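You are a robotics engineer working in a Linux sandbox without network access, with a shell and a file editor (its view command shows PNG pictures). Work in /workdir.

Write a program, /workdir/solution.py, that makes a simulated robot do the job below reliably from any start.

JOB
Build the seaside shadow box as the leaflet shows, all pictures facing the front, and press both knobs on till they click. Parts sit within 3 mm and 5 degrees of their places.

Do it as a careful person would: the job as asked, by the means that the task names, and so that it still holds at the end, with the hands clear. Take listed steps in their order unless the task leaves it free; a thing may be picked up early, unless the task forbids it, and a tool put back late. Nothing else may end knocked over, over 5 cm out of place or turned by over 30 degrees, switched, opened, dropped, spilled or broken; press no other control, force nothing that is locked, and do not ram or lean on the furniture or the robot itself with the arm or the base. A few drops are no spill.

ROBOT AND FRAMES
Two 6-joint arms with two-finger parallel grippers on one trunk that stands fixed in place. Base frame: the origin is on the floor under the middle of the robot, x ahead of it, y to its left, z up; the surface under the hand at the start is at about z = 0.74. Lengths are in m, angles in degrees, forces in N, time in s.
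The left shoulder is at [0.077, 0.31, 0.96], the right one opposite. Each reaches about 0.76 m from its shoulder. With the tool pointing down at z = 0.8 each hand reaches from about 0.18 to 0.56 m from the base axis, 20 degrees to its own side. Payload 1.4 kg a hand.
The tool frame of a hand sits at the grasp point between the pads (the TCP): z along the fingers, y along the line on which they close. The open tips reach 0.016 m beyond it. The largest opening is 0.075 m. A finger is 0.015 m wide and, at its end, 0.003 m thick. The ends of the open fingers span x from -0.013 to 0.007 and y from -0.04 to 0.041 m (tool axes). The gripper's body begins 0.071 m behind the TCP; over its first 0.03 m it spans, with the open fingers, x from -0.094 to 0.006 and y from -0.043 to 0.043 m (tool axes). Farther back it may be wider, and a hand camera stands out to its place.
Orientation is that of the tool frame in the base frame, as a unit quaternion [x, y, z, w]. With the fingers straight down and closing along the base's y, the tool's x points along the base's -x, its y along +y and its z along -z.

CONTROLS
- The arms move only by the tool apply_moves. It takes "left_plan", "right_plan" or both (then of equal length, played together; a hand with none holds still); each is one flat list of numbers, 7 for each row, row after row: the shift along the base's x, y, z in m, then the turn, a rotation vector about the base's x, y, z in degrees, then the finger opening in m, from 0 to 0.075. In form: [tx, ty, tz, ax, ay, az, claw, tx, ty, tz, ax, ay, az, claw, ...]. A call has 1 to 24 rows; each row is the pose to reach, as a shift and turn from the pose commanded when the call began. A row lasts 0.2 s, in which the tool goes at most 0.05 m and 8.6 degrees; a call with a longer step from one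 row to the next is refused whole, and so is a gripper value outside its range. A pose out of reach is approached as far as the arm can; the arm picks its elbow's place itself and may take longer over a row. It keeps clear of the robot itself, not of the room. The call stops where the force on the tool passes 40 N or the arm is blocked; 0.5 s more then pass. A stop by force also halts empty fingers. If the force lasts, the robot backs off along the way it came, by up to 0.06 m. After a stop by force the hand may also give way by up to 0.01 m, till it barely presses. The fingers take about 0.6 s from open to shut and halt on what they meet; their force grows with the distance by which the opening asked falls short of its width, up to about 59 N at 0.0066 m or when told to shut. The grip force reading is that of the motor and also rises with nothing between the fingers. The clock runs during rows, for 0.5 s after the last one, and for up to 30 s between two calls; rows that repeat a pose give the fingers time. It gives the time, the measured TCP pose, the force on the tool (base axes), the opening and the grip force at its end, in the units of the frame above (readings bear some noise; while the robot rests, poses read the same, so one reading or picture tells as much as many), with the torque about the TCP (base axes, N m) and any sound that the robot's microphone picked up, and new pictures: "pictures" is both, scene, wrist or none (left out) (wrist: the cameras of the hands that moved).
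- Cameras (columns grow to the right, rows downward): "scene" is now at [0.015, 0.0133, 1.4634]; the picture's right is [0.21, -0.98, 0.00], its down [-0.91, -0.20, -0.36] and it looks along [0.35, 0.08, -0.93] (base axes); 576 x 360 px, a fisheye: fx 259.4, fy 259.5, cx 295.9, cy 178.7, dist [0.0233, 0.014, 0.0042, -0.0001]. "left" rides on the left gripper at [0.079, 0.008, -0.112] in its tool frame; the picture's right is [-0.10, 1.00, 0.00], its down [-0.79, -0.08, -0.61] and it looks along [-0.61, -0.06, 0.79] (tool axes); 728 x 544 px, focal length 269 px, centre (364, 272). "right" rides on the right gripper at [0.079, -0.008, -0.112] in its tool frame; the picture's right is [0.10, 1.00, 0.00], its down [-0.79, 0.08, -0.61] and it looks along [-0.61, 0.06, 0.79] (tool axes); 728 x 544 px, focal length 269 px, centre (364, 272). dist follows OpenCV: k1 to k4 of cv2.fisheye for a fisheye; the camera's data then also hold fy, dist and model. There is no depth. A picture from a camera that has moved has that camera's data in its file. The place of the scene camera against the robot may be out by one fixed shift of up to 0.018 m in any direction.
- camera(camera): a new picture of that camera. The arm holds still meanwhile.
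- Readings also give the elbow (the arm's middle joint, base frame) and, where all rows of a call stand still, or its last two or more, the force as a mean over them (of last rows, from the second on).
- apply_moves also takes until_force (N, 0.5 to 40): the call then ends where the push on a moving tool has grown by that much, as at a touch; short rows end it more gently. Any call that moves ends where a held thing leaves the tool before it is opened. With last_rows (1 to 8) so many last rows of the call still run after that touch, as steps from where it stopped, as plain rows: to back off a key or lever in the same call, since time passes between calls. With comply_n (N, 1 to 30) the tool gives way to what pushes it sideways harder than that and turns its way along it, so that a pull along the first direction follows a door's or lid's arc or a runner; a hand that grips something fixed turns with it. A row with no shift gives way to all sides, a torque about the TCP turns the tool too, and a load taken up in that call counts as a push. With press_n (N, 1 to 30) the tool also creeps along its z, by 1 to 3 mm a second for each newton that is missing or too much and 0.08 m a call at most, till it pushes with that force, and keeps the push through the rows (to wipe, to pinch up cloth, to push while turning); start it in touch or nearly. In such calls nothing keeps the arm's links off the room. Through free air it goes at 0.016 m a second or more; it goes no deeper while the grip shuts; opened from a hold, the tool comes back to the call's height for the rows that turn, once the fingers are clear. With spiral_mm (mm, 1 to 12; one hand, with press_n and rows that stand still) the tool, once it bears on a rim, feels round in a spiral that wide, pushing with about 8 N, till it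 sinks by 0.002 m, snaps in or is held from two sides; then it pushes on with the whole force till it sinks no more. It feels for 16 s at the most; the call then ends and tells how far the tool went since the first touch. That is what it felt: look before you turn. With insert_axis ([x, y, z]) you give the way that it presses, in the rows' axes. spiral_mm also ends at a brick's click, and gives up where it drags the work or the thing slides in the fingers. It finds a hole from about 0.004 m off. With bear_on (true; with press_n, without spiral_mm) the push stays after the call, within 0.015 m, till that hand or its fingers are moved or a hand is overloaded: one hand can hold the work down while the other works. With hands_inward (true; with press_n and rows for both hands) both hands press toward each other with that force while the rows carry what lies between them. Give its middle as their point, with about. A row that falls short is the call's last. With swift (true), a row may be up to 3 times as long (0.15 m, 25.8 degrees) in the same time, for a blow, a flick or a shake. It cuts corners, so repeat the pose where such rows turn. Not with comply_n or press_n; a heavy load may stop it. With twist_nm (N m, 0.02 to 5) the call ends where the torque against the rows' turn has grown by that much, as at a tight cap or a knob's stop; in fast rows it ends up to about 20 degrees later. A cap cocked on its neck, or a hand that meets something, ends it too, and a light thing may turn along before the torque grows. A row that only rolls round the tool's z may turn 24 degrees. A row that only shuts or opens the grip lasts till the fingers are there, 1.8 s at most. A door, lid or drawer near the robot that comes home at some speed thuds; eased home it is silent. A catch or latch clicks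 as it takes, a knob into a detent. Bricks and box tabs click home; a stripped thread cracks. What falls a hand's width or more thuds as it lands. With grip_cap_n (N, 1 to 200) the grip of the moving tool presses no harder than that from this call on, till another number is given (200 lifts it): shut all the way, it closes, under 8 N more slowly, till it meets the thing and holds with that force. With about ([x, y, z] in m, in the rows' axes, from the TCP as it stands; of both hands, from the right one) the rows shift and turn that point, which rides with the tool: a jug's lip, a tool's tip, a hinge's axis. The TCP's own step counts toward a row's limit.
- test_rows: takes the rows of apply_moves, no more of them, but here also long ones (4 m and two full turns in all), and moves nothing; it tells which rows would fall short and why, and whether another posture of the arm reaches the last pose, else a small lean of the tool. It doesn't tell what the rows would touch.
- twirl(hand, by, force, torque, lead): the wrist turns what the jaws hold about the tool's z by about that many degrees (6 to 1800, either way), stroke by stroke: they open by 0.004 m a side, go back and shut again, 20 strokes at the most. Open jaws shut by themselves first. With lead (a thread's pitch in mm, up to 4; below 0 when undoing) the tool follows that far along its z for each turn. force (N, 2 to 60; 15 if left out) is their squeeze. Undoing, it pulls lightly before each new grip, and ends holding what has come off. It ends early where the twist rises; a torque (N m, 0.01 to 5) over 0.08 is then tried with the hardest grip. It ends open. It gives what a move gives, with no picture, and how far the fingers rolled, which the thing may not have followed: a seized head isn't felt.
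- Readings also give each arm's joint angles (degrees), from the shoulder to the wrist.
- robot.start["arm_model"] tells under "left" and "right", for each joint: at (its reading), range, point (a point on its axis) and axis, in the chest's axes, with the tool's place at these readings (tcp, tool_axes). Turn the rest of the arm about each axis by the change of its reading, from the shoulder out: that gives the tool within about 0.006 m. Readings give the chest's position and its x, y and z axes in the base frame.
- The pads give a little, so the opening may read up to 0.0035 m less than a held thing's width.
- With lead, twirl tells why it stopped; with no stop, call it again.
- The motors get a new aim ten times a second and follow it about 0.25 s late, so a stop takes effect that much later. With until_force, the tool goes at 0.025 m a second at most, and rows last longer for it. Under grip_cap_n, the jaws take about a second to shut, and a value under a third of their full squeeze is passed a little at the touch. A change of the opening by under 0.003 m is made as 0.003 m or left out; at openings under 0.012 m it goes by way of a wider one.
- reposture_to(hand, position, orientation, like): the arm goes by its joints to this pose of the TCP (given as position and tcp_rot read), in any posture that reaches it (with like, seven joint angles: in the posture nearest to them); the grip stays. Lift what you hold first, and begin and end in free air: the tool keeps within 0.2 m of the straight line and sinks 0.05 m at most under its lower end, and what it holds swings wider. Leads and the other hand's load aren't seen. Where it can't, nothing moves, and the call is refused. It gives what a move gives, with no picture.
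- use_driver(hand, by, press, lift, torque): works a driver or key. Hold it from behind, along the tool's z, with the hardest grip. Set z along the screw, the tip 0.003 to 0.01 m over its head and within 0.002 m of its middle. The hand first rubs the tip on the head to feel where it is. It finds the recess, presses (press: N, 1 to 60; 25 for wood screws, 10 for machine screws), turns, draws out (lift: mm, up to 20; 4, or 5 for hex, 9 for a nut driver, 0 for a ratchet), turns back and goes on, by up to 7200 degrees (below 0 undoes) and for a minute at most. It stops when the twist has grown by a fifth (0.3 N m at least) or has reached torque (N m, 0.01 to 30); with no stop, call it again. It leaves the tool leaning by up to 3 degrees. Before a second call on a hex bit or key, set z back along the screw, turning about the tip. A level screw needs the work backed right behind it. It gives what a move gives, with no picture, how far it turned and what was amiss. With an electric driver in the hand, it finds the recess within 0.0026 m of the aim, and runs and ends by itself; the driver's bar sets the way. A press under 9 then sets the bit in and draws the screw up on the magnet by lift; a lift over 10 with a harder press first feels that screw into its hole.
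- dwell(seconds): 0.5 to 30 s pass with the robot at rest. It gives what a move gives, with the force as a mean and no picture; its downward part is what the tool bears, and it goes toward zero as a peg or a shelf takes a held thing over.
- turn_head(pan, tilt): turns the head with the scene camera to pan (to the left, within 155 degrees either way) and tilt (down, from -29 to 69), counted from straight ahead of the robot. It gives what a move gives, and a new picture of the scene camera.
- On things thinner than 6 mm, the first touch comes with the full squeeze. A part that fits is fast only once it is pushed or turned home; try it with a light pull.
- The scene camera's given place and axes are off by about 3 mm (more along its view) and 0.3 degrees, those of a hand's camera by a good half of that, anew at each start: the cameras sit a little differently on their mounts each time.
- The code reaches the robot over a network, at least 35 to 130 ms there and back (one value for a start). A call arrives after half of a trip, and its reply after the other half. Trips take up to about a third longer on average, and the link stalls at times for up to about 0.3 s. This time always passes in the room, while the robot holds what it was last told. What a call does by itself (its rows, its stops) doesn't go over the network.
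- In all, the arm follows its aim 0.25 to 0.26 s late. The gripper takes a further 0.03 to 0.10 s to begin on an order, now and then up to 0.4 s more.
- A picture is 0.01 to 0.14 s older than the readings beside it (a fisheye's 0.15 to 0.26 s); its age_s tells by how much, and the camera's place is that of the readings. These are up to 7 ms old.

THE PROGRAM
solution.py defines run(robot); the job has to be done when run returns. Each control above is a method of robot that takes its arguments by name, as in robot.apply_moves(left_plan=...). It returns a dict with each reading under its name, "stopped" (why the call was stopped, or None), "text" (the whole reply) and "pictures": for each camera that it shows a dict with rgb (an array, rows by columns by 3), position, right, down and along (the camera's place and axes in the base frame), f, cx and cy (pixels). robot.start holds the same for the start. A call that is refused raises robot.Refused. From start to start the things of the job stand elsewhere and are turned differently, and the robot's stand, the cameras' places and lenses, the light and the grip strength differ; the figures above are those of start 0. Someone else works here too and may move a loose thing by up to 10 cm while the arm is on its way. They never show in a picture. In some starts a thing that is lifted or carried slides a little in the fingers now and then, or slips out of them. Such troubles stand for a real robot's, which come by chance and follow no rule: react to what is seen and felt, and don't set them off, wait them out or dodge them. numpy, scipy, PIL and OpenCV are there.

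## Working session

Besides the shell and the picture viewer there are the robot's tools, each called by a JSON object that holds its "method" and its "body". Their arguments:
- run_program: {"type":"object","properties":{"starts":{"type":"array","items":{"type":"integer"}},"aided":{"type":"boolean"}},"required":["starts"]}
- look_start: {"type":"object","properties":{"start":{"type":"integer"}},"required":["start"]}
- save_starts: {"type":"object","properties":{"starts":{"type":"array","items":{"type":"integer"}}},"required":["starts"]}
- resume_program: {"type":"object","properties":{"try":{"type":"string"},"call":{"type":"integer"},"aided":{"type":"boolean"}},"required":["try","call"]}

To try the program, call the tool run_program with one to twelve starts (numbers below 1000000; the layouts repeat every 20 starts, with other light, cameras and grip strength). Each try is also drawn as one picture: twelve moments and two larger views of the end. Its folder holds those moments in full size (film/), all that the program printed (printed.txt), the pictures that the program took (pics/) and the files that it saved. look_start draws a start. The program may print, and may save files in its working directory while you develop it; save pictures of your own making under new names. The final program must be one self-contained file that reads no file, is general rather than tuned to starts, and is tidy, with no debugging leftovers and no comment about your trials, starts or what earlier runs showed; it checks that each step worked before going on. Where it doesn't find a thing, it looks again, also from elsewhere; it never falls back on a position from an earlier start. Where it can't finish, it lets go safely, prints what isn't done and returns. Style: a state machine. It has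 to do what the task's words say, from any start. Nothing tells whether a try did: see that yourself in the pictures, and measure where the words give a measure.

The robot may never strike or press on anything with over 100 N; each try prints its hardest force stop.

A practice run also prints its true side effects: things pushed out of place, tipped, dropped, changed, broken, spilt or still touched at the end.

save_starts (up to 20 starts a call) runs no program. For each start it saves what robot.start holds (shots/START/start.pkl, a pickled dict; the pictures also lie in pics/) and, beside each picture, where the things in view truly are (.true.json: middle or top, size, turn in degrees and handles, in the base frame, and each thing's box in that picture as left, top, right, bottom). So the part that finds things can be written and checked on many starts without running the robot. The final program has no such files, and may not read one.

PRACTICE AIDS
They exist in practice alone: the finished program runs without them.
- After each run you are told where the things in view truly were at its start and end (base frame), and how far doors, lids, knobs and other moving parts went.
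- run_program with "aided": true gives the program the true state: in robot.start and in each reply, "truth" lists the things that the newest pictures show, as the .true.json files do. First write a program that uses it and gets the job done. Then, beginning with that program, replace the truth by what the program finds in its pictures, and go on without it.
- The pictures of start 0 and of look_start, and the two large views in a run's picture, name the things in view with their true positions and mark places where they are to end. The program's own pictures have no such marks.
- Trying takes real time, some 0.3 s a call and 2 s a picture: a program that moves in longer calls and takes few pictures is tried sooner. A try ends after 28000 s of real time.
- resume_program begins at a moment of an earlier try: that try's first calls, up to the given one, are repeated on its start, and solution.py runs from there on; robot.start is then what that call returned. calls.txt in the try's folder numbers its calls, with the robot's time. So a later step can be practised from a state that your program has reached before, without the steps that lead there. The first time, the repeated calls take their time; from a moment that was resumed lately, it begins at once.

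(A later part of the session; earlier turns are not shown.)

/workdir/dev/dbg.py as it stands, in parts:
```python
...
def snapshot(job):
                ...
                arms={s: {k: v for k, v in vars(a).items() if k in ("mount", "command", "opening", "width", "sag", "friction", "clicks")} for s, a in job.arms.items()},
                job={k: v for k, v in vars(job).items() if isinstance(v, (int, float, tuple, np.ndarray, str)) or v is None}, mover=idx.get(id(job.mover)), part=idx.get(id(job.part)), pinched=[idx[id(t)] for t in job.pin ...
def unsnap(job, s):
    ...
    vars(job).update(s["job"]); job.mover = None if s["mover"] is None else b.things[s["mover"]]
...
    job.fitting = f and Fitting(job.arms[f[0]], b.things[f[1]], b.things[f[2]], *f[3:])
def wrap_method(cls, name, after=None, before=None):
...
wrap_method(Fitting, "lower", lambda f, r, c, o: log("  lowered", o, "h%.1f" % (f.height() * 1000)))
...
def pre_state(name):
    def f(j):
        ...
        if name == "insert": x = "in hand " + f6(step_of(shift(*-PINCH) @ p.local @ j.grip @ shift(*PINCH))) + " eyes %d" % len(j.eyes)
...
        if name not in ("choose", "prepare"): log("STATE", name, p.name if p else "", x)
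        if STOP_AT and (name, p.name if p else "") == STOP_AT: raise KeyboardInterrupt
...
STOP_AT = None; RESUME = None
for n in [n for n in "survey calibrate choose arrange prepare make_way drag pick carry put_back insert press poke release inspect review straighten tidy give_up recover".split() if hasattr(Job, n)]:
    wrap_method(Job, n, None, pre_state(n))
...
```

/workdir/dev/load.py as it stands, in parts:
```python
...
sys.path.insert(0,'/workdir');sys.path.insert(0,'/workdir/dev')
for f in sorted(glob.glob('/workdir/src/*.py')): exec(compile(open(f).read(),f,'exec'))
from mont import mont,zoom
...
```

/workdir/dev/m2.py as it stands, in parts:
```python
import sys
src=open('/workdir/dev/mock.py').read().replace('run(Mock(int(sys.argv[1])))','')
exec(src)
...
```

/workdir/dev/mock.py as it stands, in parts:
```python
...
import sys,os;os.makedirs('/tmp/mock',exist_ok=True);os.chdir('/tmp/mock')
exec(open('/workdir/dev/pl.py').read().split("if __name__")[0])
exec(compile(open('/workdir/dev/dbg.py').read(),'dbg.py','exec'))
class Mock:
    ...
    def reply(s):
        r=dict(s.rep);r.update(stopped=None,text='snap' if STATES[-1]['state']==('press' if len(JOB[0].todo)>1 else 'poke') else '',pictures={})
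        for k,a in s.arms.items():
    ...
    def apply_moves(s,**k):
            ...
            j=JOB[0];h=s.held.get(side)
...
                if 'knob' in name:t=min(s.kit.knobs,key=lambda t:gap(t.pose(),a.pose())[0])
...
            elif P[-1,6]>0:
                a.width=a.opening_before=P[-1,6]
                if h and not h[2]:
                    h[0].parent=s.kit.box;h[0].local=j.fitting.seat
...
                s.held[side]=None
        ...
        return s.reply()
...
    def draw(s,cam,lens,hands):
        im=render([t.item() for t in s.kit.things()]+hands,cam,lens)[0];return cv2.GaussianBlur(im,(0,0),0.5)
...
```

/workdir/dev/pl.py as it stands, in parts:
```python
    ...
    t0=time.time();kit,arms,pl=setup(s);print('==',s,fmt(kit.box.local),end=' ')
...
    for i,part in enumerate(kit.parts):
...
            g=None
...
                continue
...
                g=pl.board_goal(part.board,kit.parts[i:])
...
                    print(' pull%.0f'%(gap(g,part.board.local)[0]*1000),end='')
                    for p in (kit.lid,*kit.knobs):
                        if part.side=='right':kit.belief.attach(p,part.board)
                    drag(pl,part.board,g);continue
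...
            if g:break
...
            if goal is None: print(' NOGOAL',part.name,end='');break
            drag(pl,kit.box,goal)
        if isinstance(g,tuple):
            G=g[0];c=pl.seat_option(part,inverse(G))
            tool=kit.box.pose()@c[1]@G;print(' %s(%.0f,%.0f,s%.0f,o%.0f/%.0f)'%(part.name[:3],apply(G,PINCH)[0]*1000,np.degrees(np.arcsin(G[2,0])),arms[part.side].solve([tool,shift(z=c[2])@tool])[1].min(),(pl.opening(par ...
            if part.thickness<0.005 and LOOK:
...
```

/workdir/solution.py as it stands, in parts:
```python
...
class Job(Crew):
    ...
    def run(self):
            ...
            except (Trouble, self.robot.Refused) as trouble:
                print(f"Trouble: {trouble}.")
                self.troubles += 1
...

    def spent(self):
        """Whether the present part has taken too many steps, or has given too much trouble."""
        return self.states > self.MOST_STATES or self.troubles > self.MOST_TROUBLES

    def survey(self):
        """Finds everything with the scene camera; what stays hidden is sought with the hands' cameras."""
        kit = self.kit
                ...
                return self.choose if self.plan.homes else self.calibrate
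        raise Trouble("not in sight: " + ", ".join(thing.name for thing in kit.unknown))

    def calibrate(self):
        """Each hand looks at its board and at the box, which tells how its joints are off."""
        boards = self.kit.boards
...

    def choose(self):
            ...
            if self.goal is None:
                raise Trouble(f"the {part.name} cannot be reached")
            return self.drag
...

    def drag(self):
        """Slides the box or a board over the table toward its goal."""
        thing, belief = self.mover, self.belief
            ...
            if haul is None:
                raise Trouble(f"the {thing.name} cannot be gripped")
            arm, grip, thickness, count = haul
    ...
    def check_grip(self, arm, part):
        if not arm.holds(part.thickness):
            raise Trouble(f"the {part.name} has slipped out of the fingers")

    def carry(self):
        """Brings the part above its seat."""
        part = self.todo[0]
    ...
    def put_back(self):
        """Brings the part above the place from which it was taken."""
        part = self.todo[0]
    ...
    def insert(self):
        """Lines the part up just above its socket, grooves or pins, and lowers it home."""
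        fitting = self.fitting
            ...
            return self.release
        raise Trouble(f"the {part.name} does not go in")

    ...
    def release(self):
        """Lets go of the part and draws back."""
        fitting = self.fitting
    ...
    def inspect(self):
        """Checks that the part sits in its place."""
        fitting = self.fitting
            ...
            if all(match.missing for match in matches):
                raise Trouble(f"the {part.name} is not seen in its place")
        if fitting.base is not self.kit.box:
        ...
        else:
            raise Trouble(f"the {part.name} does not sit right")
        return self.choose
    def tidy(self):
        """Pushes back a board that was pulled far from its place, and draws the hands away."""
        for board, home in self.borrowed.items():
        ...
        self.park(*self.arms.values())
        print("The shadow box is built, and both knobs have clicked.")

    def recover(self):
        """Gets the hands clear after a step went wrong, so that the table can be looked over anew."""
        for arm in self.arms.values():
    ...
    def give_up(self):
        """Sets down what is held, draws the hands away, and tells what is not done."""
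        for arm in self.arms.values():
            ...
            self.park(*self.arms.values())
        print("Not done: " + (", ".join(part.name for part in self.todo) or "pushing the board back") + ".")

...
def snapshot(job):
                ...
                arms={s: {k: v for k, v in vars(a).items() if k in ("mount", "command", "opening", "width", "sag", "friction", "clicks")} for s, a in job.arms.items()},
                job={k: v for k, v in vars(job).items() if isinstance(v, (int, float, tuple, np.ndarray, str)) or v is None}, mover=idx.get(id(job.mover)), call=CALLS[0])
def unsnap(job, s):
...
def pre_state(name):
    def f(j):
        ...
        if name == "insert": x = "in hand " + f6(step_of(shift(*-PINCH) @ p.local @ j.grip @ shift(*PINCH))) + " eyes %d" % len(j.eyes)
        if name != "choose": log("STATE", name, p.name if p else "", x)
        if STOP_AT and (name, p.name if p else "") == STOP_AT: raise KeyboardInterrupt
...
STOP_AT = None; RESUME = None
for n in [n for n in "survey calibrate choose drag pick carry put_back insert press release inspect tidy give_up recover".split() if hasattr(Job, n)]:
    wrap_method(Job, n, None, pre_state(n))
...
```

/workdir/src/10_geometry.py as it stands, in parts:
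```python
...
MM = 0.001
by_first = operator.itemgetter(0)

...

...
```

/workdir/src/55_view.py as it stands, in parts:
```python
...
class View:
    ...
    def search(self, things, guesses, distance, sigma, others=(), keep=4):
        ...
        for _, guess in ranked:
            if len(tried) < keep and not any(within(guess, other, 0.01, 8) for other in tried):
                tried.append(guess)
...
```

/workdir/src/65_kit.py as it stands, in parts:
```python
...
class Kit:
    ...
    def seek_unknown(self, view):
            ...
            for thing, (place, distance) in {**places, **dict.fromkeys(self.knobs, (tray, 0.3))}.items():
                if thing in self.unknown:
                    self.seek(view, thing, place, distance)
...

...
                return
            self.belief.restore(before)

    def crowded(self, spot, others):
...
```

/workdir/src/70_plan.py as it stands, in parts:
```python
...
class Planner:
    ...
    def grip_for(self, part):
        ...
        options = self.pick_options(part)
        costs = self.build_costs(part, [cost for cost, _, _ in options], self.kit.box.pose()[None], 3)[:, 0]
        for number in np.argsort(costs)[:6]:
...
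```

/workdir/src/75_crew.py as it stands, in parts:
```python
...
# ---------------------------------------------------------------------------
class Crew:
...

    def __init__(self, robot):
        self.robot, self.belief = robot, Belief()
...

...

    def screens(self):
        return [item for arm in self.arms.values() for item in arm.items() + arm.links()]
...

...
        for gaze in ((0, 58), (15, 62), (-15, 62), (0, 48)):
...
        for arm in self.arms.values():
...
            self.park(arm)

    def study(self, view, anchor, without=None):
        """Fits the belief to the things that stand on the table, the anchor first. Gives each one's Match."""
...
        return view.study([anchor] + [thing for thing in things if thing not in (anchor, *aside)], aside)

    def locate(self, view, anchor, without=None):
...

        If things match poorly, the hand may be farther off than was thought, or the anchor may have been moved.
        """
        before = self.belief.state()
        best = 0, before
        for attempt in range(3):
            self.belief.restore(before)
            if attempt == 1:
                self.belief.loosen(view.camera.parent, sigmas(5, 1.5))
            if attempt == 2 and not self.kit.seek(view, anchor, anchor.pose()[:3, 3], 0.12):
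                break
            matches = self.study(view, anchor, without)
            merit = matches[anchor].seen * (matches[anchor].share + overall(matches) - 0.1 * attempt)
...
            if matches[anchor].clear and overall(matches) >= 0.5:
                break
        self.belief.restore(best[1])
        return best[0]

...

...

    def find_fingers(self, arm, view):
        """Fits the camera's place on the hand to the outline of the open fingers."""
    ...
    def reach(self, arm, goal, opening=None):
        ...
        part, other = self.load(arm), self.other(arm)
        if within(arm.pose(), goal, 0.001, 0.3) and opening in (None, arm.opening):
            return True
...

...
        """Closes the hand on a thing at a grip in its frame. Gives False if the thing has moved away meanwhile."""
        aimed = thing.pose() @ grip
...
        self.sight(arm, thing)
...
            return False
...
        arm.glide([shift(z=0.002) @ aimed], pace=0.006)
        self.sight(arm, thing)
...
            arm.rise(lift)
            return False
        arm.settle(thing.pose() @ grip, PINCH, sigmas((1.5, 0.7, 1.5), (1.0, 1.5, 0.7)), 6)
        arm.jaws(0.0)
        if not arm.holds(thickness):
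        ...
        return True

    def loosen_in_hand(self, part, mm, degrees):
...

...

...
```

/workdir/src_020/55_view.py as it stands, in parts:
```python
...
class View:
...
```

```bash
cd /workdir && cat > /tmp/e2.py <<'EOF'
exec(open('/workdir/dev/ed.py').read())
import glob
sub('70_plan.py', 'list(map(cost_of, options))', '[cost for cost, _, _ in options]')
for f in glob.glob('/workdir/src/*.py'):
    s=open(f).read().replace('cost_of','by_first');open(f,'w').write(s)
# ---- crew
sub('75_crew.py', '''class Crew:
    def __init__''', '''class Crew:
    """The arms, the cameras, and what is believed of the things on the table."""

    def __init__''')
between('75_crew.py', '    def study(self, view, anchor', '    def find_fingers(', '''    def views(self):
        """Views of the whole table: from the head at several gazes, then from each free hand."""
        for gaze in ((0, 58), (15, 62), (-15, 62), (0, 48)):
            yield self.overview(*gaze)
        for arm in self.arms.values():
            for y in (0.3, 0.05):
                if not self.load(arm) and self.visit(arm, self.plan.overlooks(arm, (0.4, y * arm.outward, TABLE_Z))):
                    yield self.snap(arm)
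            self.park(arm)

    def study(self, view, anchor, without=None):
        """Fits the belief to the things that stand on the table, the anchor first. Gives each one's Match."""
        things, unused = self.kit.things(), (without, self.kit.leaflet, self.kit.pane, self.held())
        aside = [thing for thing in things if thing in unused]
        return view.study([anchor] + [thing for thing in things if thing not in (anchor, *aside)], aside)

    def locate(self, view, anchor, without=None):
        """Studies a hand camera's view. Gives a merit: 0 if the anchor is not in it, over 1 if all matches well.

        If things match poorly, the hand may be farther off than was thought, or the anchor may have been moved.
        """
        before = self.belief.state()
        best = 0, before
        for attempt in range(3):
            self.belief.restore(before)
            if attempt == 1:
                self.belief.loosen(view.camera.parent, sigmas(5, 1.5))
            if attempt == 2 and not self.kit.seek(view, anchor, anchor.pose()[:3, 3], 0.12):
                break
            matches = self.study(view, anchor, without)
            merit = matches[anchor].seen * (matches[anchor].share + overall(matches) - 0.1 * attempt)
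            best = max(best, (merit, self.belief.state()), key=by_first)
            if matches[anchor].clear and overall(matches) >= 0.5:
                break
        self.belief.restore(best[1])
        return best[0]

    def look(self, arm, anchor, without=None):
        """A studied view from a hand's camera, and whether the anchor is in it.

        A picture that surprises may show the arm still on its way, so it is taken again at rest.
        """
        before, expected = self.belief.state(), inverse(arm.pose()) @ anchor.pose()
        view = self.snap(arm)
        merit = self.locate(view, anchor, without)
        if merit < 0.95 or not within(inverse(arm.pose()) @ anchor.pose(), expected, 0.01, 3):
            self.belief.restore(before)
            arm.wait()
            view = self.snap(arm)
            merit = self.locate(view, anchor, without)
        return view, merit > 0

    def spot(self, view, part):
        """Fits one part to a view, and gives its Match. A loose part is searched for if it has been moved."""
        others = [thing for thing in self.kit.things() if thing is not part]
        if part.parent is None:
            self.belief.loosen(part, flat(1.5, 0.1 if part in self.kit.knobs else 1))
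            match = view.study([part], others, axis=np.array([0, 0, 1.0]))[part]
            if not match.clear and self.kit.seek(view, part, part.pose()[:3, 3], 0.12):
                match = view.study([part], others)[part]
            return match
        if part is self.kit.pane and view.camera is self.arms[part.side].camera:
            return Match()
        edge_on = part.upright and part.parent is view.camera.parent
        axis = (part.parent if part is self.held() else part).pose()[:3, 1]
        return view.study([part], others, 0 if edge_on else None, axis)[part]

    def fit_lean(self, view, cutout):
        """Fits a cutout in the box to a view. It may stand upright, or lean on either wall of its socket."""
        others = [thing for thing in self.kit.things() if thing is not cutout]
        before, fits = self.belief.state(), []
        for angle in (0, 4.5, -4.5):
            self.belief.restore(before)
            self.belief.put(cutout, self.kit.box, cutout.seat @ turn("x", angle), IN_SLOT)
            match = view.study([cutout], others, 0)[cutout]
            fits.append((match.share * match.clear - 0.03 * (angle != 0), self.belief.state()))
        self.belief.restore(max(fits, key=by_first)[1])

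    def sight(self, arm, thing):
        """Looks at a thing, or at what it stands in, and makes sure that it is there."""
        base = thing.parent or thing
        if base in self.kit.parts:
            view, _ = self.look(arm, self.kit.nearest(base.pose()[:3, 3]), base)
            found = self.spot(view, base).seen
        else:
            view, found = self.look(arm, base)
        if not found:
            raise Trouble(f"the {thing.name} is not in sight")
        return view

''')
sub('75_crew.py', '''    def screens(self):''', '''    def held(self):
        """The part that is in either hand, if any."""
        return next(filter(None, map(self.load, self.arms.values())), None)

    def screens(self):''')
sub('75_crew.py', 'if np.less(gap(arm.pose(), goal), (0.001, 0.3)).all() and', 'if within(arm.pose(), goal, 0.001, 0.3) and')
between('75_crew.py', '    def take_hold(', '    def loosen_in_hand(', '''    def take_hold(self, arm, thing, grip, lift, thickness, opening):
        """Closes the hand on a thing at a grip in its frame. Gives False if the thing has moved away meanwhile."""
        aimed = thing.pose() @ grip
        self.travel(arm, shift(z=lift) @ aimed, opening)
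        self.sight(arm, thing)
        if not within(thing.pose() @ grip, aimed, 0.012, 8):
            return False
        aimed, across = thing.pose() @ grip, (opening - thickness) / MM / 9
        arm.settle(shift(z=lift) @ aimed, PINCH, sigmas((3, across, 6), 1.5), 4)
        arm.glide([shift(z=0.002) @ aimed], pace=0.006)
        self.sight(arm, thing)
        if not within(thing.pose() @ grip, aimed, 0.006, 6):
            arm.rise(lift)
            return False
        arm.settle(thing.pose() @ grip, PINCH, sigmas((1.5, 0.7, 1.5), (1.0, 1.5, 0.7)), 6)
        arm.jaws(0.0)
        if not arm.holds(thickness):
            raise Trouble(f"the fingers closed to {arm.width / MM:.1f} mm on the {thing.name}")
        return True

''')
between('75_crew.py', '    def loosen_in_hand(', None, '''    def loosen_in_hand(self, part, mm, degrees):
        """The held part may have slid in the fingers by so much, along and about the tool's axes."""
        self.belief.loosen(part, sigmas(mm, degrees), inverse(part.local) @ shift(*PINCH))

    def post_watcher(self, fitting):
        """Brings the free hand's camera to where it sees the face of the held plate. Tells whether it does."""
        watcher = self.other(fitting.arm)
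        posts = iter(self.plan.lookouts(watcher, fitting.arm, fitting.part, fitting.aim(0)))
        for _ in range(3):
            if self.visit(watcher, posts):
                view, found = self.look(watcher, fitting.base)
                if found and self.spot(view, fitting.part).seen:
                    return True
        return False

    def check(self, fitting, eyes):
        """Looks at a part and its base with the cameras of some arms. Gives the part's Match in each picture."""
        matches = []
        for arm in eyes:
            view, found = self.look(arm, fitting.base, fitting.part)
            if found:
                matches.append(self.spot(view, fitting.part))
        if not matches:
            raise Trouble(f"the {fitting.base.name} is not in sight")
        return matches


''')
s=open('/workdir/src/10_geometry.py').read().rstrip('\n')+'''


def within(A, B, distance, degrees):
    return np.less(gap(A, B), (distance, degrees)).all()


'''
open('/workdir/src/10_geometry.py','w').write(s)
sub('55_view.py', 'all(np.greater(gap(guess, other), (0.01, 8)).any() for other in tried)', 'not any(within(guess, other, 0.01, 8) for other in tried)')
# ---- kit: a lost plate
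sub('65_kit.py', '''                if thing in self.unknown:
                    self.seek(view, thing, place, distance)
''', '''                if thing in self.unknown:
                    self.seek(view, thing, place, distance)
        for part in self.parts:
            if part.upright and part in self.unknown and self.box not in self.unknown:
                self.seek_plate(view, part)

    def seek_plate(self, view, part):
        """Checks whether a lost plate has stayed in its holder or has sunk into its seat."""
        before, others = self.belief.state(), self.things()
        for base, local in ((part.board, part.holder), (self.box, part.seat)):
            self.belief.put(part, base, local, IN_SLOT)
            if view.study([part], others)[part].clear:
                self.unknown.remove(part)
                return
            self.belief.restore(before)
''')
EOF
python3 /tmp/e2.py && cat > src/80_job.py <<'EOF'
# ---------------------------------------------------------------------------
# The job, as a state machine: each state does one step and returns the next
# ---------------------------------------------------------------------------
class Job(Crew):
    """Builds the parts in, one after the other."""
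    PECKS = ((0, 0), (0, 0), (0, 1.2), (0, -1.2), (1.5, 0), (-1.5, 0))
    MOST_STATES, MOST_TROUBLES, MOST_LEAN = 60, 5, 2.5

    def __init__(self, robot):
        super().__init__(robot)
        self.todo, self.borrowed, self.eyes, self.pinched = list(self.kit.parts), {}, [], []
        self.states = self.troubles = self.misses = self.clicks = self.shifts = 0
        self.part = self.grip = self.lift = self.fitting = self.mover = self.goal = None
        self.stand, self.shaken = np.eye(4), False

    def run(self):
        state = self.survey
        while state is not None:
            self.states += 1
            try:
                state = state()
            except (Trouble, self.robot.Refused) as trouble:
                print(f"Trouble: {trouble}.")
                self.troubles += 1
                state = self.recover if self.troubles <= self.MOST_TROUBLES + 2 else self.give_up

    def spent(self):
        """Whether the present part has taken too many steps, or has given too much trouble."""
        return self.states > self.MOST_STATES or self.troubles > self.MOST_TROUBLES

    def leaning(self):
        """The cutouts that lean in their sockets."""
        return [part for part in self.kit.cutouts if part not in self.todo and tilt(part.local) > self.MOST_LEAN]

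    def survey(self):
        """Finds everything with the scene camera; what stays hidden is sought with the hands' cameras."""
        kit = self.kit
        self.park(*self.arms.values())
        known = [thing for thing in kit.things() if thing.parent is None and thing is not kit.leaflet]
        for view in self.views():
            if known:
                for thing in known:
                    self.belief.loosen(thing, flat(2, 0.1 if thing in kit.knobs else 1))
                matches = self.study(view, known[0])
                kit.unknown += [thing for thing in known if not matches[thing].seen]
                known = []
            kit.seek_unknown(view)
            if not kit.unknown:
                return self.choose if self.plan.homes else self.calibrate
        raise Trouble("not in sight: " + ", ".join(thing.name for thing in kit.unknown))

    def calibrate(self):
        """Each hand looks at its board and at the box, which tells how its joints are off."""
        boards = self.kit.boards
        for arm in reversed(self.arms.values()):
            self.park(self.other(arm))
            for thing in (boards[arm.side], self.kit.box):
                if self.visit(arm, self.plan.overlooks(arm, thing.pose()[:3, 3])):
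                    self.find_fingers(arm, self.sight(arm, thing))
        self.plan.homes = {board: board.pose() for board in boards.values()}
        return self.choose

    def choose(self):
        """Decides what has to be done before the next part can be built in."""
        if self.held():
            part = self.held()
            fits = np.isfinite(self.plan.seat_option(part, part.local, BRUSH)[0])
            return self.put_back if self.spent() or self.misses > 1 else self.carry if fits else self.make_way
        if self.spent():
            return self.give_up
        if not self.todo:
            return self.tidy
        if any(self.pinched.count(part) < 2 for part in self.leaning()):
            return self.straighten
        if self.shifts < 5 and not within(self.kit.box.pose(), self.stand, 0.015, 8):
            return self.arrange
        if self.shaken and self.todo[0] in (self.kit.parts[len(self.kit.cutouts)], self.kit.lid):
            return self.review
        return self.prepare

    def arrange(self):
        """Sends the box to where all the remaining parts can be built in, unless it stands well enough."""
        box = self.kit.box
        inertia = 3 + 2 * self.shifts + len(self.kit.with_riders(box))
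        self.stand, self.mover, self.goal = box.pose(), box, self.plan.box_goal(self.todo, inertia)
        if self.goal is None:
            return self.choose
        self.shifts += 1
        return self.drag

    def prepare(self):
        """Chooses the grip for the next part. Its board is drawn nearer first if it is hard to reach."""
        part = self.part = self.todo[0]
        if np.isinf(self.plan.pick_costs(part, 5).min()):
            self.mover, self.goal = part.board, self.plan.board_goal(part.board, self.todo)
            if self.goal is not None:
                return self.drag
            if np.isinf(self.plan.pick_costs(part).min()):
                raise Trouble(f"the {part.name} cannot be reached")
        choice = self.plan.grip_for(part)
        if choice is None:
            return self.make_way
        self.grip, self.lift = choice
        return self.pick

    def make_way(self):
        """Sends the box to another place, since the next part cannot be built in where it stands."""
        self.mover, self.goal = self.kit.box, self.plan.box_goal(self.todo)
        if self.goal is not None:
            return self.drag
        if self.held():
            return self.put_back
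        raise Trouble(f"there is no place for the box at which the {self.todo[0].name} goes in")

    def drag(self):
        """Slides the box or a board over the table toward its goal."""
        thing, belief = self.mover, self.belief
        passengers = [part for part in self.kit.loose() if self.kit.lies_on(thing, part.pose()[:3, 3])]
        if thing is self.kit.box:
            self.shaken = True
        else:
            self.borrowed.setdefault(thing, thing.pose())
        with belief.riding(passengers, thing):
            haul = self.plan.haul(thing, self.plan.track(thing, self.goal))
            if haul is None:
                raise Trouble(f"the {thing.name} cannot be gripped")
            arm, grip, thickness, count = haul
            self.park(self.other(arm))
            if not self.take_hold(arm, thing, grip, 0.035, thickness, thickness + PICK_GAP):
                return self.choose
            track, held = self.plan.track(thing, self.goal)[:count], inverse(thing.pose()) @ arm.pose()
            try:
                arm.tow(track, held, thing.mesh.footprint())
            finally:
                belief.put(thing, None, levelled(arm.pose() @ inverse(held)), flat(6, 4))
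        arm.jaws(thickness + PICK_GAP)
        arm.rise(0.035)
        self.sight(arm, thing)
        return self.choose

    def pick(self):
        """Takes a part and lifts it clear. One that already stands in its seat is only set right."""
        part, kit = self.part, self.kit
        arm, base = self.arms[part.side], part.parent
        opening = self.plan.opening(part, part.pose() @ self.grip, self.lift)
        if not self.take_hold(arm, part, self.grip, self.lift, part.thickness, opening):
            return self.choose
        if base is None:
            part.holder = inverse(part.board.pose()) @ part.pose()
        if base is kit.box:
            seat = min((part.seat @ turned for turned in part.turns), key=lambda T: gap(T, part.local)[1])
            self.fitting, self.eyes = Fitting(arm, part, base, seat, part.entry, self.lift), [arm]
        self.todo, self.misses = [part] + [other for other in self.todo if other is not part], 0
        self.belief.attach(part, arm.tool)
        self.loosen_in_hand(part, (0.3, 3, 0.3), (3, 0.5, 3))
        centred = sigmas(0.15, (2, 0, 3) if part in kit.knobs else (1, 0, 0.2))
        self.belief.steer(part, inverse(self.grip), inverse(part.local) @ shift(*PINCH), slice(1, 6, 2), centred)
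        if base is kit.box:
            return self.insert
        self.clicks = arm.clicks
        arm.rise(part.depth + 0.018, pace=0.004)
        self.belief.loosen(part.board, flat(1, 0.5))
        self.check_grip(arm, part)
        return self.choose

    def check_grip(self, arm, part):
        if not arm.holds(part.thickness):
            raise Trouble(f"the {part.name} has slipped out of the fingers")

    def carry(self):
        """Brings the part above its seat."""
        part = self.held()
        arm = self.arms[part.side]
        _, seat, hover = self.plan.seat_option(part, part.local, BRUSH)
        fitting = self.fitting = Fitting(arm, part, self.kit.box, seat, part.entry, hover)
        heights = np.arange(hover, (PIN_TOP + 14) * MM - seat[2, 3], 0.005)
        fitting.hover = max([z for z in heights if arm.solve(fitting.aim(z))[1] > 4], default=hover)
        if self.hover_over(fitting) and np.isfinite(self.plan.seat_option(part, part.local, BRUSH)[0]):
            return self.insert
        return self.choose

    def put_back(self):
        """Brings the part above the place from which it was taken."""
        part = self.held()
        self.fitting = Fitting(self.arms[part.side], part, part.board, part.holder, part.depth, part.depth + 0.03)
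        return self.insert if self.hover_over(self.fitting) or self.hover_over(self.fitting) else self.give_up

    def hover_over(self, fitting):
        """Takes the part to where its way down starts and sees how it is held. Tells whether that place still holds."""
        arm, part = fitting.arm, fitting.part
        aimed = fitting.aim(fitting.hover)
        self.travel(arm, shift(z=0.004) @ aimed)
        self.check_grip(arm, part)
        self.sight(arm, fitting.base)
        if not within(fitting.aim(fitting.hover), aimed, 0.015, 6):
            return False
        self.loosen_in_hand(part, (1.5, 0.05, 4), (0.3, 4, 0.1))
        self.eyes = [self.other(arm), arm]
        if not (part.upright and self.post_watcher(fitting)):
            self.eyes = [arm]
            self.park(self.other(arm))
            self.check(fitting, self.eyes)
        return within(fitting.aim(fitting.hover), aimed, 0.015, 6)

    def insert(self):
        """Lines the part up just above its socket, grooves or pins, and lowers it home."""
        fitting = self.fitting
        arm, part = fitting.arm, fitting.part
        for offset in self.PECKS:
            if not fitting.engaged():
                fitting.approach()
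                for _ in range(3):
                    arm.settle(fitting.aim(fitting.entry + 5 * MM), fitting.foot(), sigmas((2, 2, 2.5), 1.5), 3)
                    error = fitting.errors()
                    self.check_grip(arm, part)
                    self.check(fitting, self.eyes)
                    if np.abs(fitting.errors() - error).max() < 3 * MM:
                        break
                fitting.enter(offset)
            fitting.lower(offset)
            self.check_grip(arm, part)
            self.belief.loosen(fitting.base, flat(1, 0.5))
            self.loosen_in_hand(part, (0.5, 0.1, 0.5), (0.7, 1.5, 0.2))
            self.check(fitting, self.eyes)
            if fitting.seated():
                return self.press if part in self.kit.knobs and fitting.base is self.kit.box else self.release
        if fitting.engaged():
            return self.release
        self.misses += 1
        raise Trouble(f"the {part.name} does not go in")

    def press(self):
        """Presses the held knob on."""
        self.bear_down(self.fitting.arm.pose(), self.fitting.foot())
        return self.release

    def poke(self):
        """Presses a knob that has not clicked yet with the closed fingertips."""
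        arm, knob = self.fitting.arm, self.fitting.part
        hand = pose(matrix=arm.pose()[:3, :3]) @ shift(*-PINCH)

        def above(height):
            return shift(*apply(knob.pose(), (0, 0, knob.height + height))) @ hand

        arm.jaws(0.0)
        for height in (7 * MM, 3 * MM):
            self.check(self.fitting, [arm])
            arm.settle(above(height), PINCH, sigmas(1, 1.5), 4)
        self.bear_down(above(0), PINCH)
        arm.rise(0.02, pace=0.006)
        arm.jaws(knob.thickness + PICK_GAP)
        if arm.clicks == self.clicks:
            raise Trouble(f"the {knob.name} does not click")
        return self.inspect

    def bear_down(self, goal, point):
        """Presses harder and harder until there is a click."""
        arm = self.fitting.arm
        for newtons in (3, 8, 13, 18, 22, 26):
            if arm.clicks == self.clicks:
                arm.push(goal, point, newtons)
        arm.push(goal, point, 1)
        arm.relax()

    def release(self):
        """Lets go of the part and draws back."""
        fitting = self.fitting
        arm, part, height = fitting.arm, fitting.part, max(fitting.height(), 0)
        lift = max(self.lift, fitting.hover if fitting.entry < 0.02 else 0)
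        if part in self.kit.cutouts:
            fitting.square()
        arm.jaws(self.plan.opening(part, arm.pose(), lift))
        self.belief.put(part, fitting.base, shift(z=height / 2) @ fitting.seat,
                        sigmas((0.5, 0.5, 1.5 + height / MM / 2), (1.5, 1, 0.7)))
        self.belief.loosen(fitting.base, flat(1, 0.5))
        self.shaken = True
        arm.rise(lift, pace=0.006)
        return self.inspect

    def inspect(self):
        """Checks that the part sits in its place."""
        fitting, kit = self.fitting, self.kit
        part, matches = fitting.part, self.check(fitting, self.eyes)
        if any(match.missing for match in matches) and not any(match.clear for match in matches):
            self.belief.loosen(part, sigmas((1, 1, 10), (2, 3, 1)))
            matches = self.check(fitting, self.eyes)
            if not any(match.seen for match in matches):
                raise Trouble(f"the {part.name} is not seen in its place")
        if fitting.base is not kit.box:
            if not part.upright:
                self.belief.attach(part, None)
            return self.choose
        if part in kit.knobs and fitting.arm.clicks == self.clicks and fitting.engaged():
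            return self.poke
        lean = np.degrees(rotation_vector(inverse(fitting.seat) @ part.local)[0]) if part in kit.cutouts else 0
        standing = fitting.seat @ turn("x", np.clip(lean, -5, 5))
        if not within(part.local, standing, 2.5 * MM, 4):
            raise Trouble(f"the {part.name} does not sit right")
        self.belief.put(part, kit.box, standing, IN_SLOT)
        self.todo.remove(part)
        self.states = self.troubles = 0
        return self.choose

    def review(self):
        """Looks down into the box to see which cutouts lean in their sockets."""
        arm, box = self.arms[self.todo[0].side], self.kit.box
        self.shaken = False
        self.park(self.other(arm))
        if self.visit(arm, self.plan.overlooks(arm, box.pose()[:3, 3], 0.24, 1.0)):
            view = self.sight(arm, box)
            for cutout in self.kit.cutouts:
                self.fit_lean(view, cutout)
        return self.choose

    def straighten(self):
        """Chooses a grip with which to stand a leaning cutout upright again, if the fingers can get at it."""
        self.part = min(self.leaning(), key=self.pinched.count)
        self.pinched.append(self.part)
        cost, self.grip, self.lift = min(self.plan.pick_options(self.part), key=by_first)
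        return self.pick if np.isfinite(cost) else self.choose

    def tidy(self):
        """Pushes back a board that was pulled far from its place, and draws the hands away."""
        for board, home in self.borrowed.items():
            if gap(board.pose(), home)[0] > 0.035:
                self.mover, self.goal = board, home
                return self.drag
        self.park(*self.arms.values())
        print("The shadow box is built, and both knobs have clicked.")
        for part in self.leaning():
            print(f"Not done: the {part.name} still leans in its socket.")

    def recover(self):
        """Gets the hands clear after a step went wrong, so that the table can be looked over anew."""
        for arm in self.arms.values():
            part = self.load(arm)
            arm.jaws(arm.opening)
            if part and arm.holds(part.thickness):
                if self.fitting and self.fitting.part is part and self.fitting.engaged():
                    return self.give_up if self.spent() else self.insert
            else:
                self.let_go(arm)
                self.kit.unknown += [part] if part else []
            self.back_off(arm)
        return self.choose if self.spent() else self.survey

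    def give_up(self):
        """Sets down what is held, draws the hands away, and tells what is not done."""
        for arm in self.arms.values():
            with contextlib.suppress(Trouble, self.robot.Refused):
                if self.load(arm):
                    self.creep(arm, -0.005, lambda clearance: clearance < 4 * MM)
                self.let_go(arm)
                self.back_off(arm)
        with contextlib.suppress(Trouble, self.robot.Refused):
            self.park(*self.arms.values())
        print("Not done: " + (", ".join(part.name for part in self.todo) or "pushing the board back") + ".")


def run(robot):
    Job(robot).run()
EOF
cat > /tmp/e3.py <<'EOF'
exec(open('/workdir/dev/ed.py').read())
D='/workdir/dev/dbg.py'
sub(D,'"survey calibrate choose drag pick carry put_back insert press release inspect tidy give_up recover"','"survey calibrate choose arrange prepare make_way drag pick carry put_back insert press poke release inspect review straighten tidy give_up recover"')
sub(D,'if name != "choose": log','if name == "pick": p = j.part\n        if name not in ("choose", "prepare"): log')
sub(D,'mover=idx.get(id(job.mover)), call=CALLS[0])','mover=idx.get(id(job.mover)), part=idx.get(id(job.part)), pinched=[idx[id(t)] for t in job.pinched], call=CALLS[0])')
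sub(D,'    job.fitting = f and Fitting','    job.part = None if s.get("part") is None else b.things[s["part"]]; job.pinched = [b.things[i] for i in s.get("pinched", [])]\n    job.fitting = f and Fitting')
sub(D,'def pre_state(name):','''def pre_lean(job, view, t):
    SNAPS[-1]["steps"].append(("fit_lean", t.name))
wrap_method(Crew, "fit_lean", lambda j, r, c, v, t: log("    lean", t.name, f6(step_of(inverse(t.seat) @ t.local)), vs_truth(t)), pre_lean)
wrap_method(Arm, "wait", lambda a, r, c: log("  wait"))
wrap_method(Arm, "tow", lambda a, r, c, track, held, sole: log("  towed", f6(step_of(inverse(track[-1]) @ a.pose() @ inverse(held)))))
def pre_state(name):''')
M='/workdir/dev/mock.py'
between(M,"            if P[-1,6]==0 and h is None:","            elif P[-1,6]>0:",'''            if P[-1,6]==0 and STATES[-1]['state']=='poke':a.width=0
            elif P[-1,6]==0 and h is None:
                mover=STATES[-1]['state']=='drag';name=(j.mover if mover else j.part).name;t=[t for t in s.kit.things() if t.name==name][0]
                if 'knob' in name:t=min(s.kit.knobs,key=lambda t:gap(t.pose(),a.pose())[0])
                s.held[side]=(t,inverse(a.pose())@t.pose(),mover);a.width=a.opening_before-PICK_GAP if mover else t.thickness-0.0006
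''')
sub(M,"if h and not h[2]:h[0].parent=s.kit.box;h[0].local=j.fitting.seat","if h and not h[2]:\n                    h[0].parent=s.kit.box;h[0].local=j.fitting.seat\n                    if h[0].name=='big wheel' and not j.pinched:\n                        for t,ang in ((s.kit.parts[1],-4.6),(s.kit.parts[4],4.6),(h[0],-4.6)):t.local=t.seat@turn('x',ang)")
sub(M,"text='snap' if STATES[-1]['state']=='press' else ''","text='snap' if STATES[-1]['state']==('press' if len(JOB[0].todo)>1 else 'poke') else ''")
sub(M,"    def draw(s,","    def dwell(s,seconds):return s.reply()\n    def draw(s,")
P='/workdir/dev/pl.py'
between(P,"    for i,part in enumerate(kit.parts):","        if isinstance(g,tuple):",'''    stand=np.eye(4);shifts=0
    for i,part in enumerate(kit.parts):
        for it in range(7):
            g=None
            if shifts<5 and not within(kit.box.pose(),stand,0.015,8):
                stand=kit.box.pose();t1=time.time();goal=pl.box_goal(kit.parts[i:],3+2*shifts+len(kit.with_riders(kit.box)));print(' ARR%.0fs'%(time.time()-t1),end='')
                if goal is not None: shifts+=1;drag(pl,kit.box,goal)
                continue
            if np.isinf(pl.pick_costs(part,5).min()):
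                g=pl.board_goal(part.board,kit.parts[i:])
                if g is not None:
                    print(' pull%.0f'%(gap(g,part.board.local)[0]*1000),end='')
                    for p in (kit.lid,*kit.knobs):
                        if part.side=='right':kit.belief.attach(p,part.board)
                    drag(pl,part.board,g);continue
                print(' NOPULL',end='')
            g=pl.grip_for(part)
            if g:break
            goal=pl.box_goal(kit.parts[i:])
            if goal is None: print(' NOGOAL',part.name,end='');break
            drag(pl,kit.box,goal)
''')
sub(P,"print(' %s(%.0f,%.0f,h%.0f,c%.0f)'%(part.name[:3],apply(G,PINCH)[0]*1000,np.degrees(np.arcsin(G[2,0])),c[2]*1000,c[0]),end='')","tool=kit.box.pose()@c[1]@G;print(' %s(%.0f,%.0f,s%.0f,o%.0f/%.0f)'%(part.name[:3],apply(G,PINCH)[0]*1000,np.degrees(np.arcsin(G[2,0])),arms[part.side].solve([tool,shift(z=c[2])@tool])[1].min(),(pl.opening(part,part.pose()@G,g[1])-part.thickness)*1000,(pl.opening(part,tool,g[1])-part.thickness)*1000),end='')")
EOF
python3 /tmp/e3.py && (python3 dev/pl.py 0,1,2,3,4,5,6,7,8,9 > /tmp/pl_a.txt 2>&1 & python3 dev/pl.py 10,11,12,13,14,15,16,17,18,19 > /tmp/pl_b.txt 2>&1; wait); cat /tmp/pl_a.txt /tmp/pl_b.txt
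```

```text
== 0 (0.36,-0.12,119)  ARR3s [box r t16 n37 room32]->(0.33,-0.04,38) ARR1s sur(0,-15,s16,o24/24) bea(0,0,s30,o24/12) boa(0,-15,s30,o24/12) wav(0,0,s29,o24/8) pie(-12,0,s29,o24/12) lig(0,-15,s32,o24/18) big(0,0,s28,o24/24) lef(0,-15,s21,o24/24) rig(0,-15,s21,o24/24) sky(0,-15,s27,o24/8) pan(0,-15,s29,o24/24) top(0,0,s20,o24/24) fro(0,0,s32,o24/24) bac(0,0,s16,o24/24) 6s
== 1 (0.53,-0.14,-23)  ARR2s [box r t16 n37 room20]->(0.38,-0.07,-98) ARR1s [box r t16 n37 room20]->(0.40,-0.07,0) ARR1s sur(0,-30,s22,o24/24) bea(0,-15,s27,o24/12) boa(0,-30,s27,o24/18) wav(0,-15,s22,o24/8) pie(-12,0,s18,o24/12) lig(0,-30,s39,o24/24) big(0,-15,s26,o24/24) pull30 [cut l t11 n37 room40]->(0.46,0.17,-92) lef(0,-30,s37,o24/24) rig(0,-45,s10,o24/18) pull20 [pan r t8 n37 room56]->(0.46,-0.44,-83) sky(0,-30,s36,o24/8) pan(0,-15,s26,o24/24) top(0,0,s15,o24/24) fro(0,0,s31,o24/24) bac(0,0,s6,o24/24) 5s
== 2 (0.38,-0.08,-69)  ARR3s [box r t16 n37 room24]->(0.32,-0.07,15) ARR1s sur(0,-15,s17,o24/24) bea(0,0,s25,o24/12) boa(0,-15,s28,o24/12) wav(0,0,s14,o24/8) pie(-12,0,s30,o24/12) lig(0,-15,s31,o24/18) big(0,-15,s30,o24/24) lef(0,-15,s22,o24/24) rig(0,-30,s36,o24/18) sky(0,-15,s26,o24/8) pan(0,0,s13,o24/24) top(0,0,s25,o24/24) fro(0,0,s33,o24/24) bac(0,0,s18,o24/24) 5s
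== 3 (0.44,-0.12,-64)  ARR3s [box r t16 n37 room20]->(0.30,-0.07,15) ARR1s sur(0,-15,s21,o24/24) bea(0,0,s28,o24/12) boa(0,-15,s32,o24/12) wav(0,0,s15,o24/8) pie(-12,0,s33,o24/12) lig(0,-15,s34,o24/18) big(0,-15,s32,o24/24) lef(0,-15,s24,o24/24) rig(0,-15,s12,o24/24) sky(0,-15,s25,o24/8) pan(0,0,s14,o24/24) top(0,0,s25,o24/24) fro(0,0,s33,o24/24) bac(0,0,s19,o24/24) 5s
== 4 (0.46,0.09,-83)  ARR3s [box l t16 n37 room25]->(0.32,0.08,-90) ARR1s sur(0,-15,s46,o24/24) bea(0,-15,s48,o24/12) boa(0,-15,s53,o24/12) wav(0,-15,s54,o24/8) pie(-12,0,s41,o24/12) lig(0,0,s29,o24/12) big(0,-15,s39,o24/24) lef(0,0,s15,o24/24) rig(0,-15,s20,o24/24) sky(0,-30,s29,o24/8) pan(0,-15,s20,o24/24) top(0,-15,s28,o24/24) fro(0,0,s7,o24/24) bac(0,0,s21,o24/24) 5s
== 5 (0.42,-0.07,174)  ARR3s [box r t16 n37 room32]->(0.34,-0.04,-142) ARR1s sur(0,-15,s25,o24/24) bea(0,0,s27,o24/12) boa(0,0,s32,o24/24) wav(0,0,s26,o24/8) pie(-12,0,s25,o24/12) lig(0,0,s23,o24/24) big(0,0,s13,o24/24) lef(0,-15,s19,o24/24) rig(0,-15,s21,o24/24) sky(0,-15,s28,o24/8) pan(0,-15,s26,o24/24) top(0,0,s18,o24/24) fro(0,0,s14,o24/24) bac(0,0,s32,o24/24) 6s
== 6 (0.51,-0.17,33)  ARR2s [box r t16 n37 room20]->(0.38,-0.09,0) ARR0s sur(0,-30,s22,o24/24) bea(0,-15,s28,o24/12) boa(0,-30,s28,o24/18) wav(0,-15,s24,o24/8) pie(-12,0,s19,o24/12) lig(0,-30,s41,o24/24) big(0,-15,s26,o24/24) pull30 [cut l t11 n37 room24]->(0.45,0.14,-88) lef(0,-30,s39,o24/24) rig(0,-45,s18,o24/18) pull20 [pan r t8 n37 room48]->(0.45,-0.44,-88) sky(0,-30,s38,o24/8) pan(0,-15,s28,o24/24) top(0,0,s19,o24/24) fro(0,0,s32,o24/24) bac(0,0,s8,o24/24) 4s
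== 7 (0.39,-0.06,139)  ARR3s [box l t16 n37 room20]->(0.33,-0.04,38) ARR1s sur(0,-15,s15,o24/24) bea(0,0,s29,o24/12) boa(0,0,s27,o24/8) wav(0,0,s27,o24/8) pie(-12,0,s29,o24/12) lig(0,0,s29,o24/12) big(0,0,s27,o24/24) lef(0,-15,s21,o24/24) rig(0,-15,s20,o24/24) sky(0,-15,s27,o24/8) pan(0,-15,s29,o24/24) top(-12,0,s19,o24/24) fro(0,0,s32,o24/24) bac(0,0,s16,o24/24) 5s
== 8 (0.47,0.07,-93)  ARR3s [box l t16 n37 room20]->(0.37,0.04,-120) ARR1s sur(18,-15,s14,o24/24) bea(0,0,s39,o24/12) boa(0,0,s19,o24/24) wav(0,0,s25,o24/8) pie(-12,0,s31,o24/8) lig(0,0,s24,o24/12) big(0,0,s21,o24/24) lef(0,-15,s26,o24/24) rig(0,-15,s22,o24/24) sky(0,-30,s41,o24/8) pan(0,-15,s19,o24/24) top(0,-15,s31,o24/24) fro(0,15,s9,o24/24) bac(0,0,s25,o24/24) 6s
== 9 (0.46,-0.01,-132)  ARR4s [box r t16 n37 room32]->(0.36,-0.01,-135) ARR2s sur(18,-15,s24,o24/24) bea(0,0,s30,o24/12) boa(0,0,s29,o24/24) wav(0,0,s27,o24/8) pie(-12,0,s26,o24/12) lig(0,0,s24,o24/24) big(0,0,s15,o24/24) lef(0,-15,s21,o24/24) rig(0,-15,s21,o24/24) sky(0,-15,s23,o24/8) pan(0,-15,s23,o24/24) top(0,0,s12,o24/24) fro(0,0,s8,o24/24) bac(0,0,s29,o24/24) 6s
== 10 (0.47,-0.10,57)  ARR2s [box r t16 n37 room24]->(0.40,-0.05,23) ARR1s sur(0,-30,s10,o24/24) bea(0,0,s11,o24/12) boa(0,-30,s26,o24/18) wav(0,0,s12,o24/8) pie(-12,0,s24,o24/12) lig(0,-15,s25,o24/18) big(0,-15,s25,o24/24) lef(0,-30,s44,o24/24) rig(0,-30,s21,o24/18) pull20 [pan r t8 n37 room52]->(0.44,-0.43,-88) sky(0,-30,s44,o24/8) pan(0,-15,s25,o24/24) top(0,0,s13,o24/24) fro(0,0,s30,o24/24) bac(0,-15,s10,o24/24) 5s
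== 11 (0.48,-0.04,-143)  ARR3s [box r t16 n37 room24]->(0.36,-0.03,-128) ARR1s sur(0,-15,s29,o24/24) bea(0,-15,s33,o24/12) boa(0,-15,s35,o24/12) wav(0,0,s24,o24/8) pie(-12,0,s23,o24/12) lig(0,0,s14,o24/12) big(0,0,s12,o24/24) lef(0,-15,s21,o24/24) rig(0,-15,s14,o24/24) sky(0,-15,s23,o24/8) pan(0,-15,s26,o24/24) top(0,0,s15,o24/24) fro(0,0,s10,o24/24) bac(0,0,s29,o24/24) 5s
== 12 (0.50,-0.00,-161)  ARR4s [box r t16 n37 room12]->(0.38,-0.01,-135) ARR2s sur(0,-15,s26,o24/24) bea(0,0,s29,o24/12) boa(0,0,s29,o24/24) wav(0,0,s30,o24/8) pie(-12,0,s24,o24/12) lig(0,0,s22,o24/24) big(0,0,s11,o24/24) lef(0,-15,s19,o24/24) rig(0,-15,s19,o24/24) sky(0,-15,s22,o24/8) pan(0,-15,s23,o24/24) top(0,-15,s37,o24/24) fro(0,0,s6,o24/24) bac(0,0,s28,o24/24) 7s
== 13 (0.45,0.07,-158)  ARR3s [box l t16 n37 room17]->(0.34,0.06,-112) ARR1s sur(0,-15,s39,o24/24) bea(0,-15,s42,o24/12) boa(0,0,s38,o24/8) wav(0,0,s16,o24/8) pie(-12,0,s36,o24/12) lig(0,0,s28,o24/12) big(0,0,s17,o24/24) lef(0,-15,s30,o24/24) rig(0,-15,s24,o24/24) sky(0,-15,s13,o24/8) pan(0,-15,s21,o24/24) top(0,-15,s32,o24/24) fro(0,15,s14,o24/24) bac(0,0,s25,o24/24) 5s
== 14 (0.46,-0.13,50)  ARR3s [box r t16 n37 room32]->(0.36,-0.06,30) ARR1s sur(0,-15,s6,o24/24) bea(0,0,s22,o24/12) boa(0,-15,s23,o24/12) wav(0,0,s23,o24/8) pie(-12,0,s27,o24/12) lig(0,-15,s28,o24/18) big(0,0,s22,o24/24) lef(0,-15,s18,o24/24) rig(0,-30,s39,o24/18) sky(0,-15,s25,o24/8) pan(0,-15,s28,o24/24) top(0,0,s18,o24/24) fro(0,0,s32,o24/24) bac(0,0,s13,o24/24) 5s
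== 15 (0.51,-0.03,-19)  ARR3s [box r t16 n37 room24]->(0.40,-0.03,68) ARR1s sur(0,-30,s19,o24/24) bea(0,0,s8,o24/12) boa(0,0,s18,o24/24) wav(0,0,s17,o24/8) pie(-12,-15,s29,o24/12) lig(0,0,s24,o24/24) big(0,0,s17,o24/24) lef(0,-30,s27,o24/24) pull20 [cut l t11 n37 room36]->(0.46,0.26,-87) rig(0,-15,s19,o24/24) pull60 [pan r t8 n37 room32]->(0.43,-0.33,-90) sky(0,-15,s24,o24/8) pan(0,-15,s13,o24/24) top(0,0,s10,o24/24) fro(0,0,s23,o24/24) bac(0,0,s12,o24/24) 5s
== 16 (0.49,-0.03,-92)  ARR3s [box r t16 n37 room48]->(0.37,-0.03,-120) ARR1s sur(0,-15,s30,o24/24) bea(0,0,s32,o24/12) boa(0,-15,s35,o24/12) wav(0,0,s17,o24/8) pie(-12,0,s22,o24/12) lig(0,0,s12,o24/24) big(0,0,s13,o24/24) lef(0,-15,s22,o24/24) rig(0,-30,s38,o24/24) sky(0,-15,s20,o24/8) pan(0,-15,s26,o24/24) top(0,0,s14,o24/24) fro(0,0,s13,o24/24) bac(0,0,s28,o24/24) 6s
== 17 (0.46,-0.07,-120)  ARR3s [box r t16 n37 room20]->(0.34,-0.06,-120) ARR1s sur(0,-15,s32,o24/24) bea(0,-15,s39,o24/12) boa(0,-15,s36,o24/12) wav(0,0,s12,o24/8) pie(-12,0,s22,o24/12) lig(0,-15,s23,o24/18) big(0,0,s12,o24/24) lef(0,-15,s23,o24/24) rig(0,-30,s35,o24/24) sky(0,-15,s25,o24/8) pan(0,0,s9,o24/24) top(0,0,s21,o24/24) fro(0,0,s20,o24/24) bac(0,0,s31,o24/24) 5s
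== 18 (0.37,-0.02,-5)  ARR4s [box r t16 n37 room48]->(0.34,-0.02,38) ARR2s sur(0,-15,s18,o24/24) bea(0,0,s31,o24/12) boa(0,0,s26,o24/24) wav(0,0,s30,o24/8) pie(-12,0,s32,o24/12) lig(0,0,s30,o24/12) big(0,0,s28,o24/24) lef(0,-15,s23,o24/24) rig(0,-15,s21,o24/24) sky(0,-15,s25,o24/8) pan(0,-15,s27,o24/24) top(0,0,s17,o24/24) fro(0,0,s31,o24/24) bac(0,0,s12,o24/24) 7s
== 19 (0.58,0.06,-89)  ARR3s [box l t16 n37 room16]->(0.37,0.03,-75) ARR1s sur(0,-15,s44,o24/24) bea(0,0,s36,o24/12) boa(0,-15,s47,o24/12) wav(0,-15,s45,o24/8) pie(-12,0,s31,o24/12) lig(0,-15,s38,o24/18) big(0,-15,s36,o24/24) pull30 [cut l t11 n37 room52]->(0.47,0.33,-90) lef(0,0,s12,o24/24) rig(0,-30,s16,o24/24) pull20 [pan r t8 n37 room48]->(0.44,-0.26,-92) sky(0,15,s6,o24/12) pan(0,-15,s17,o24/24) top(0,-15,s23,o24/24) fro(0,0,s16,o24/24) bac(0,0,s13,o24/24) 5s
```

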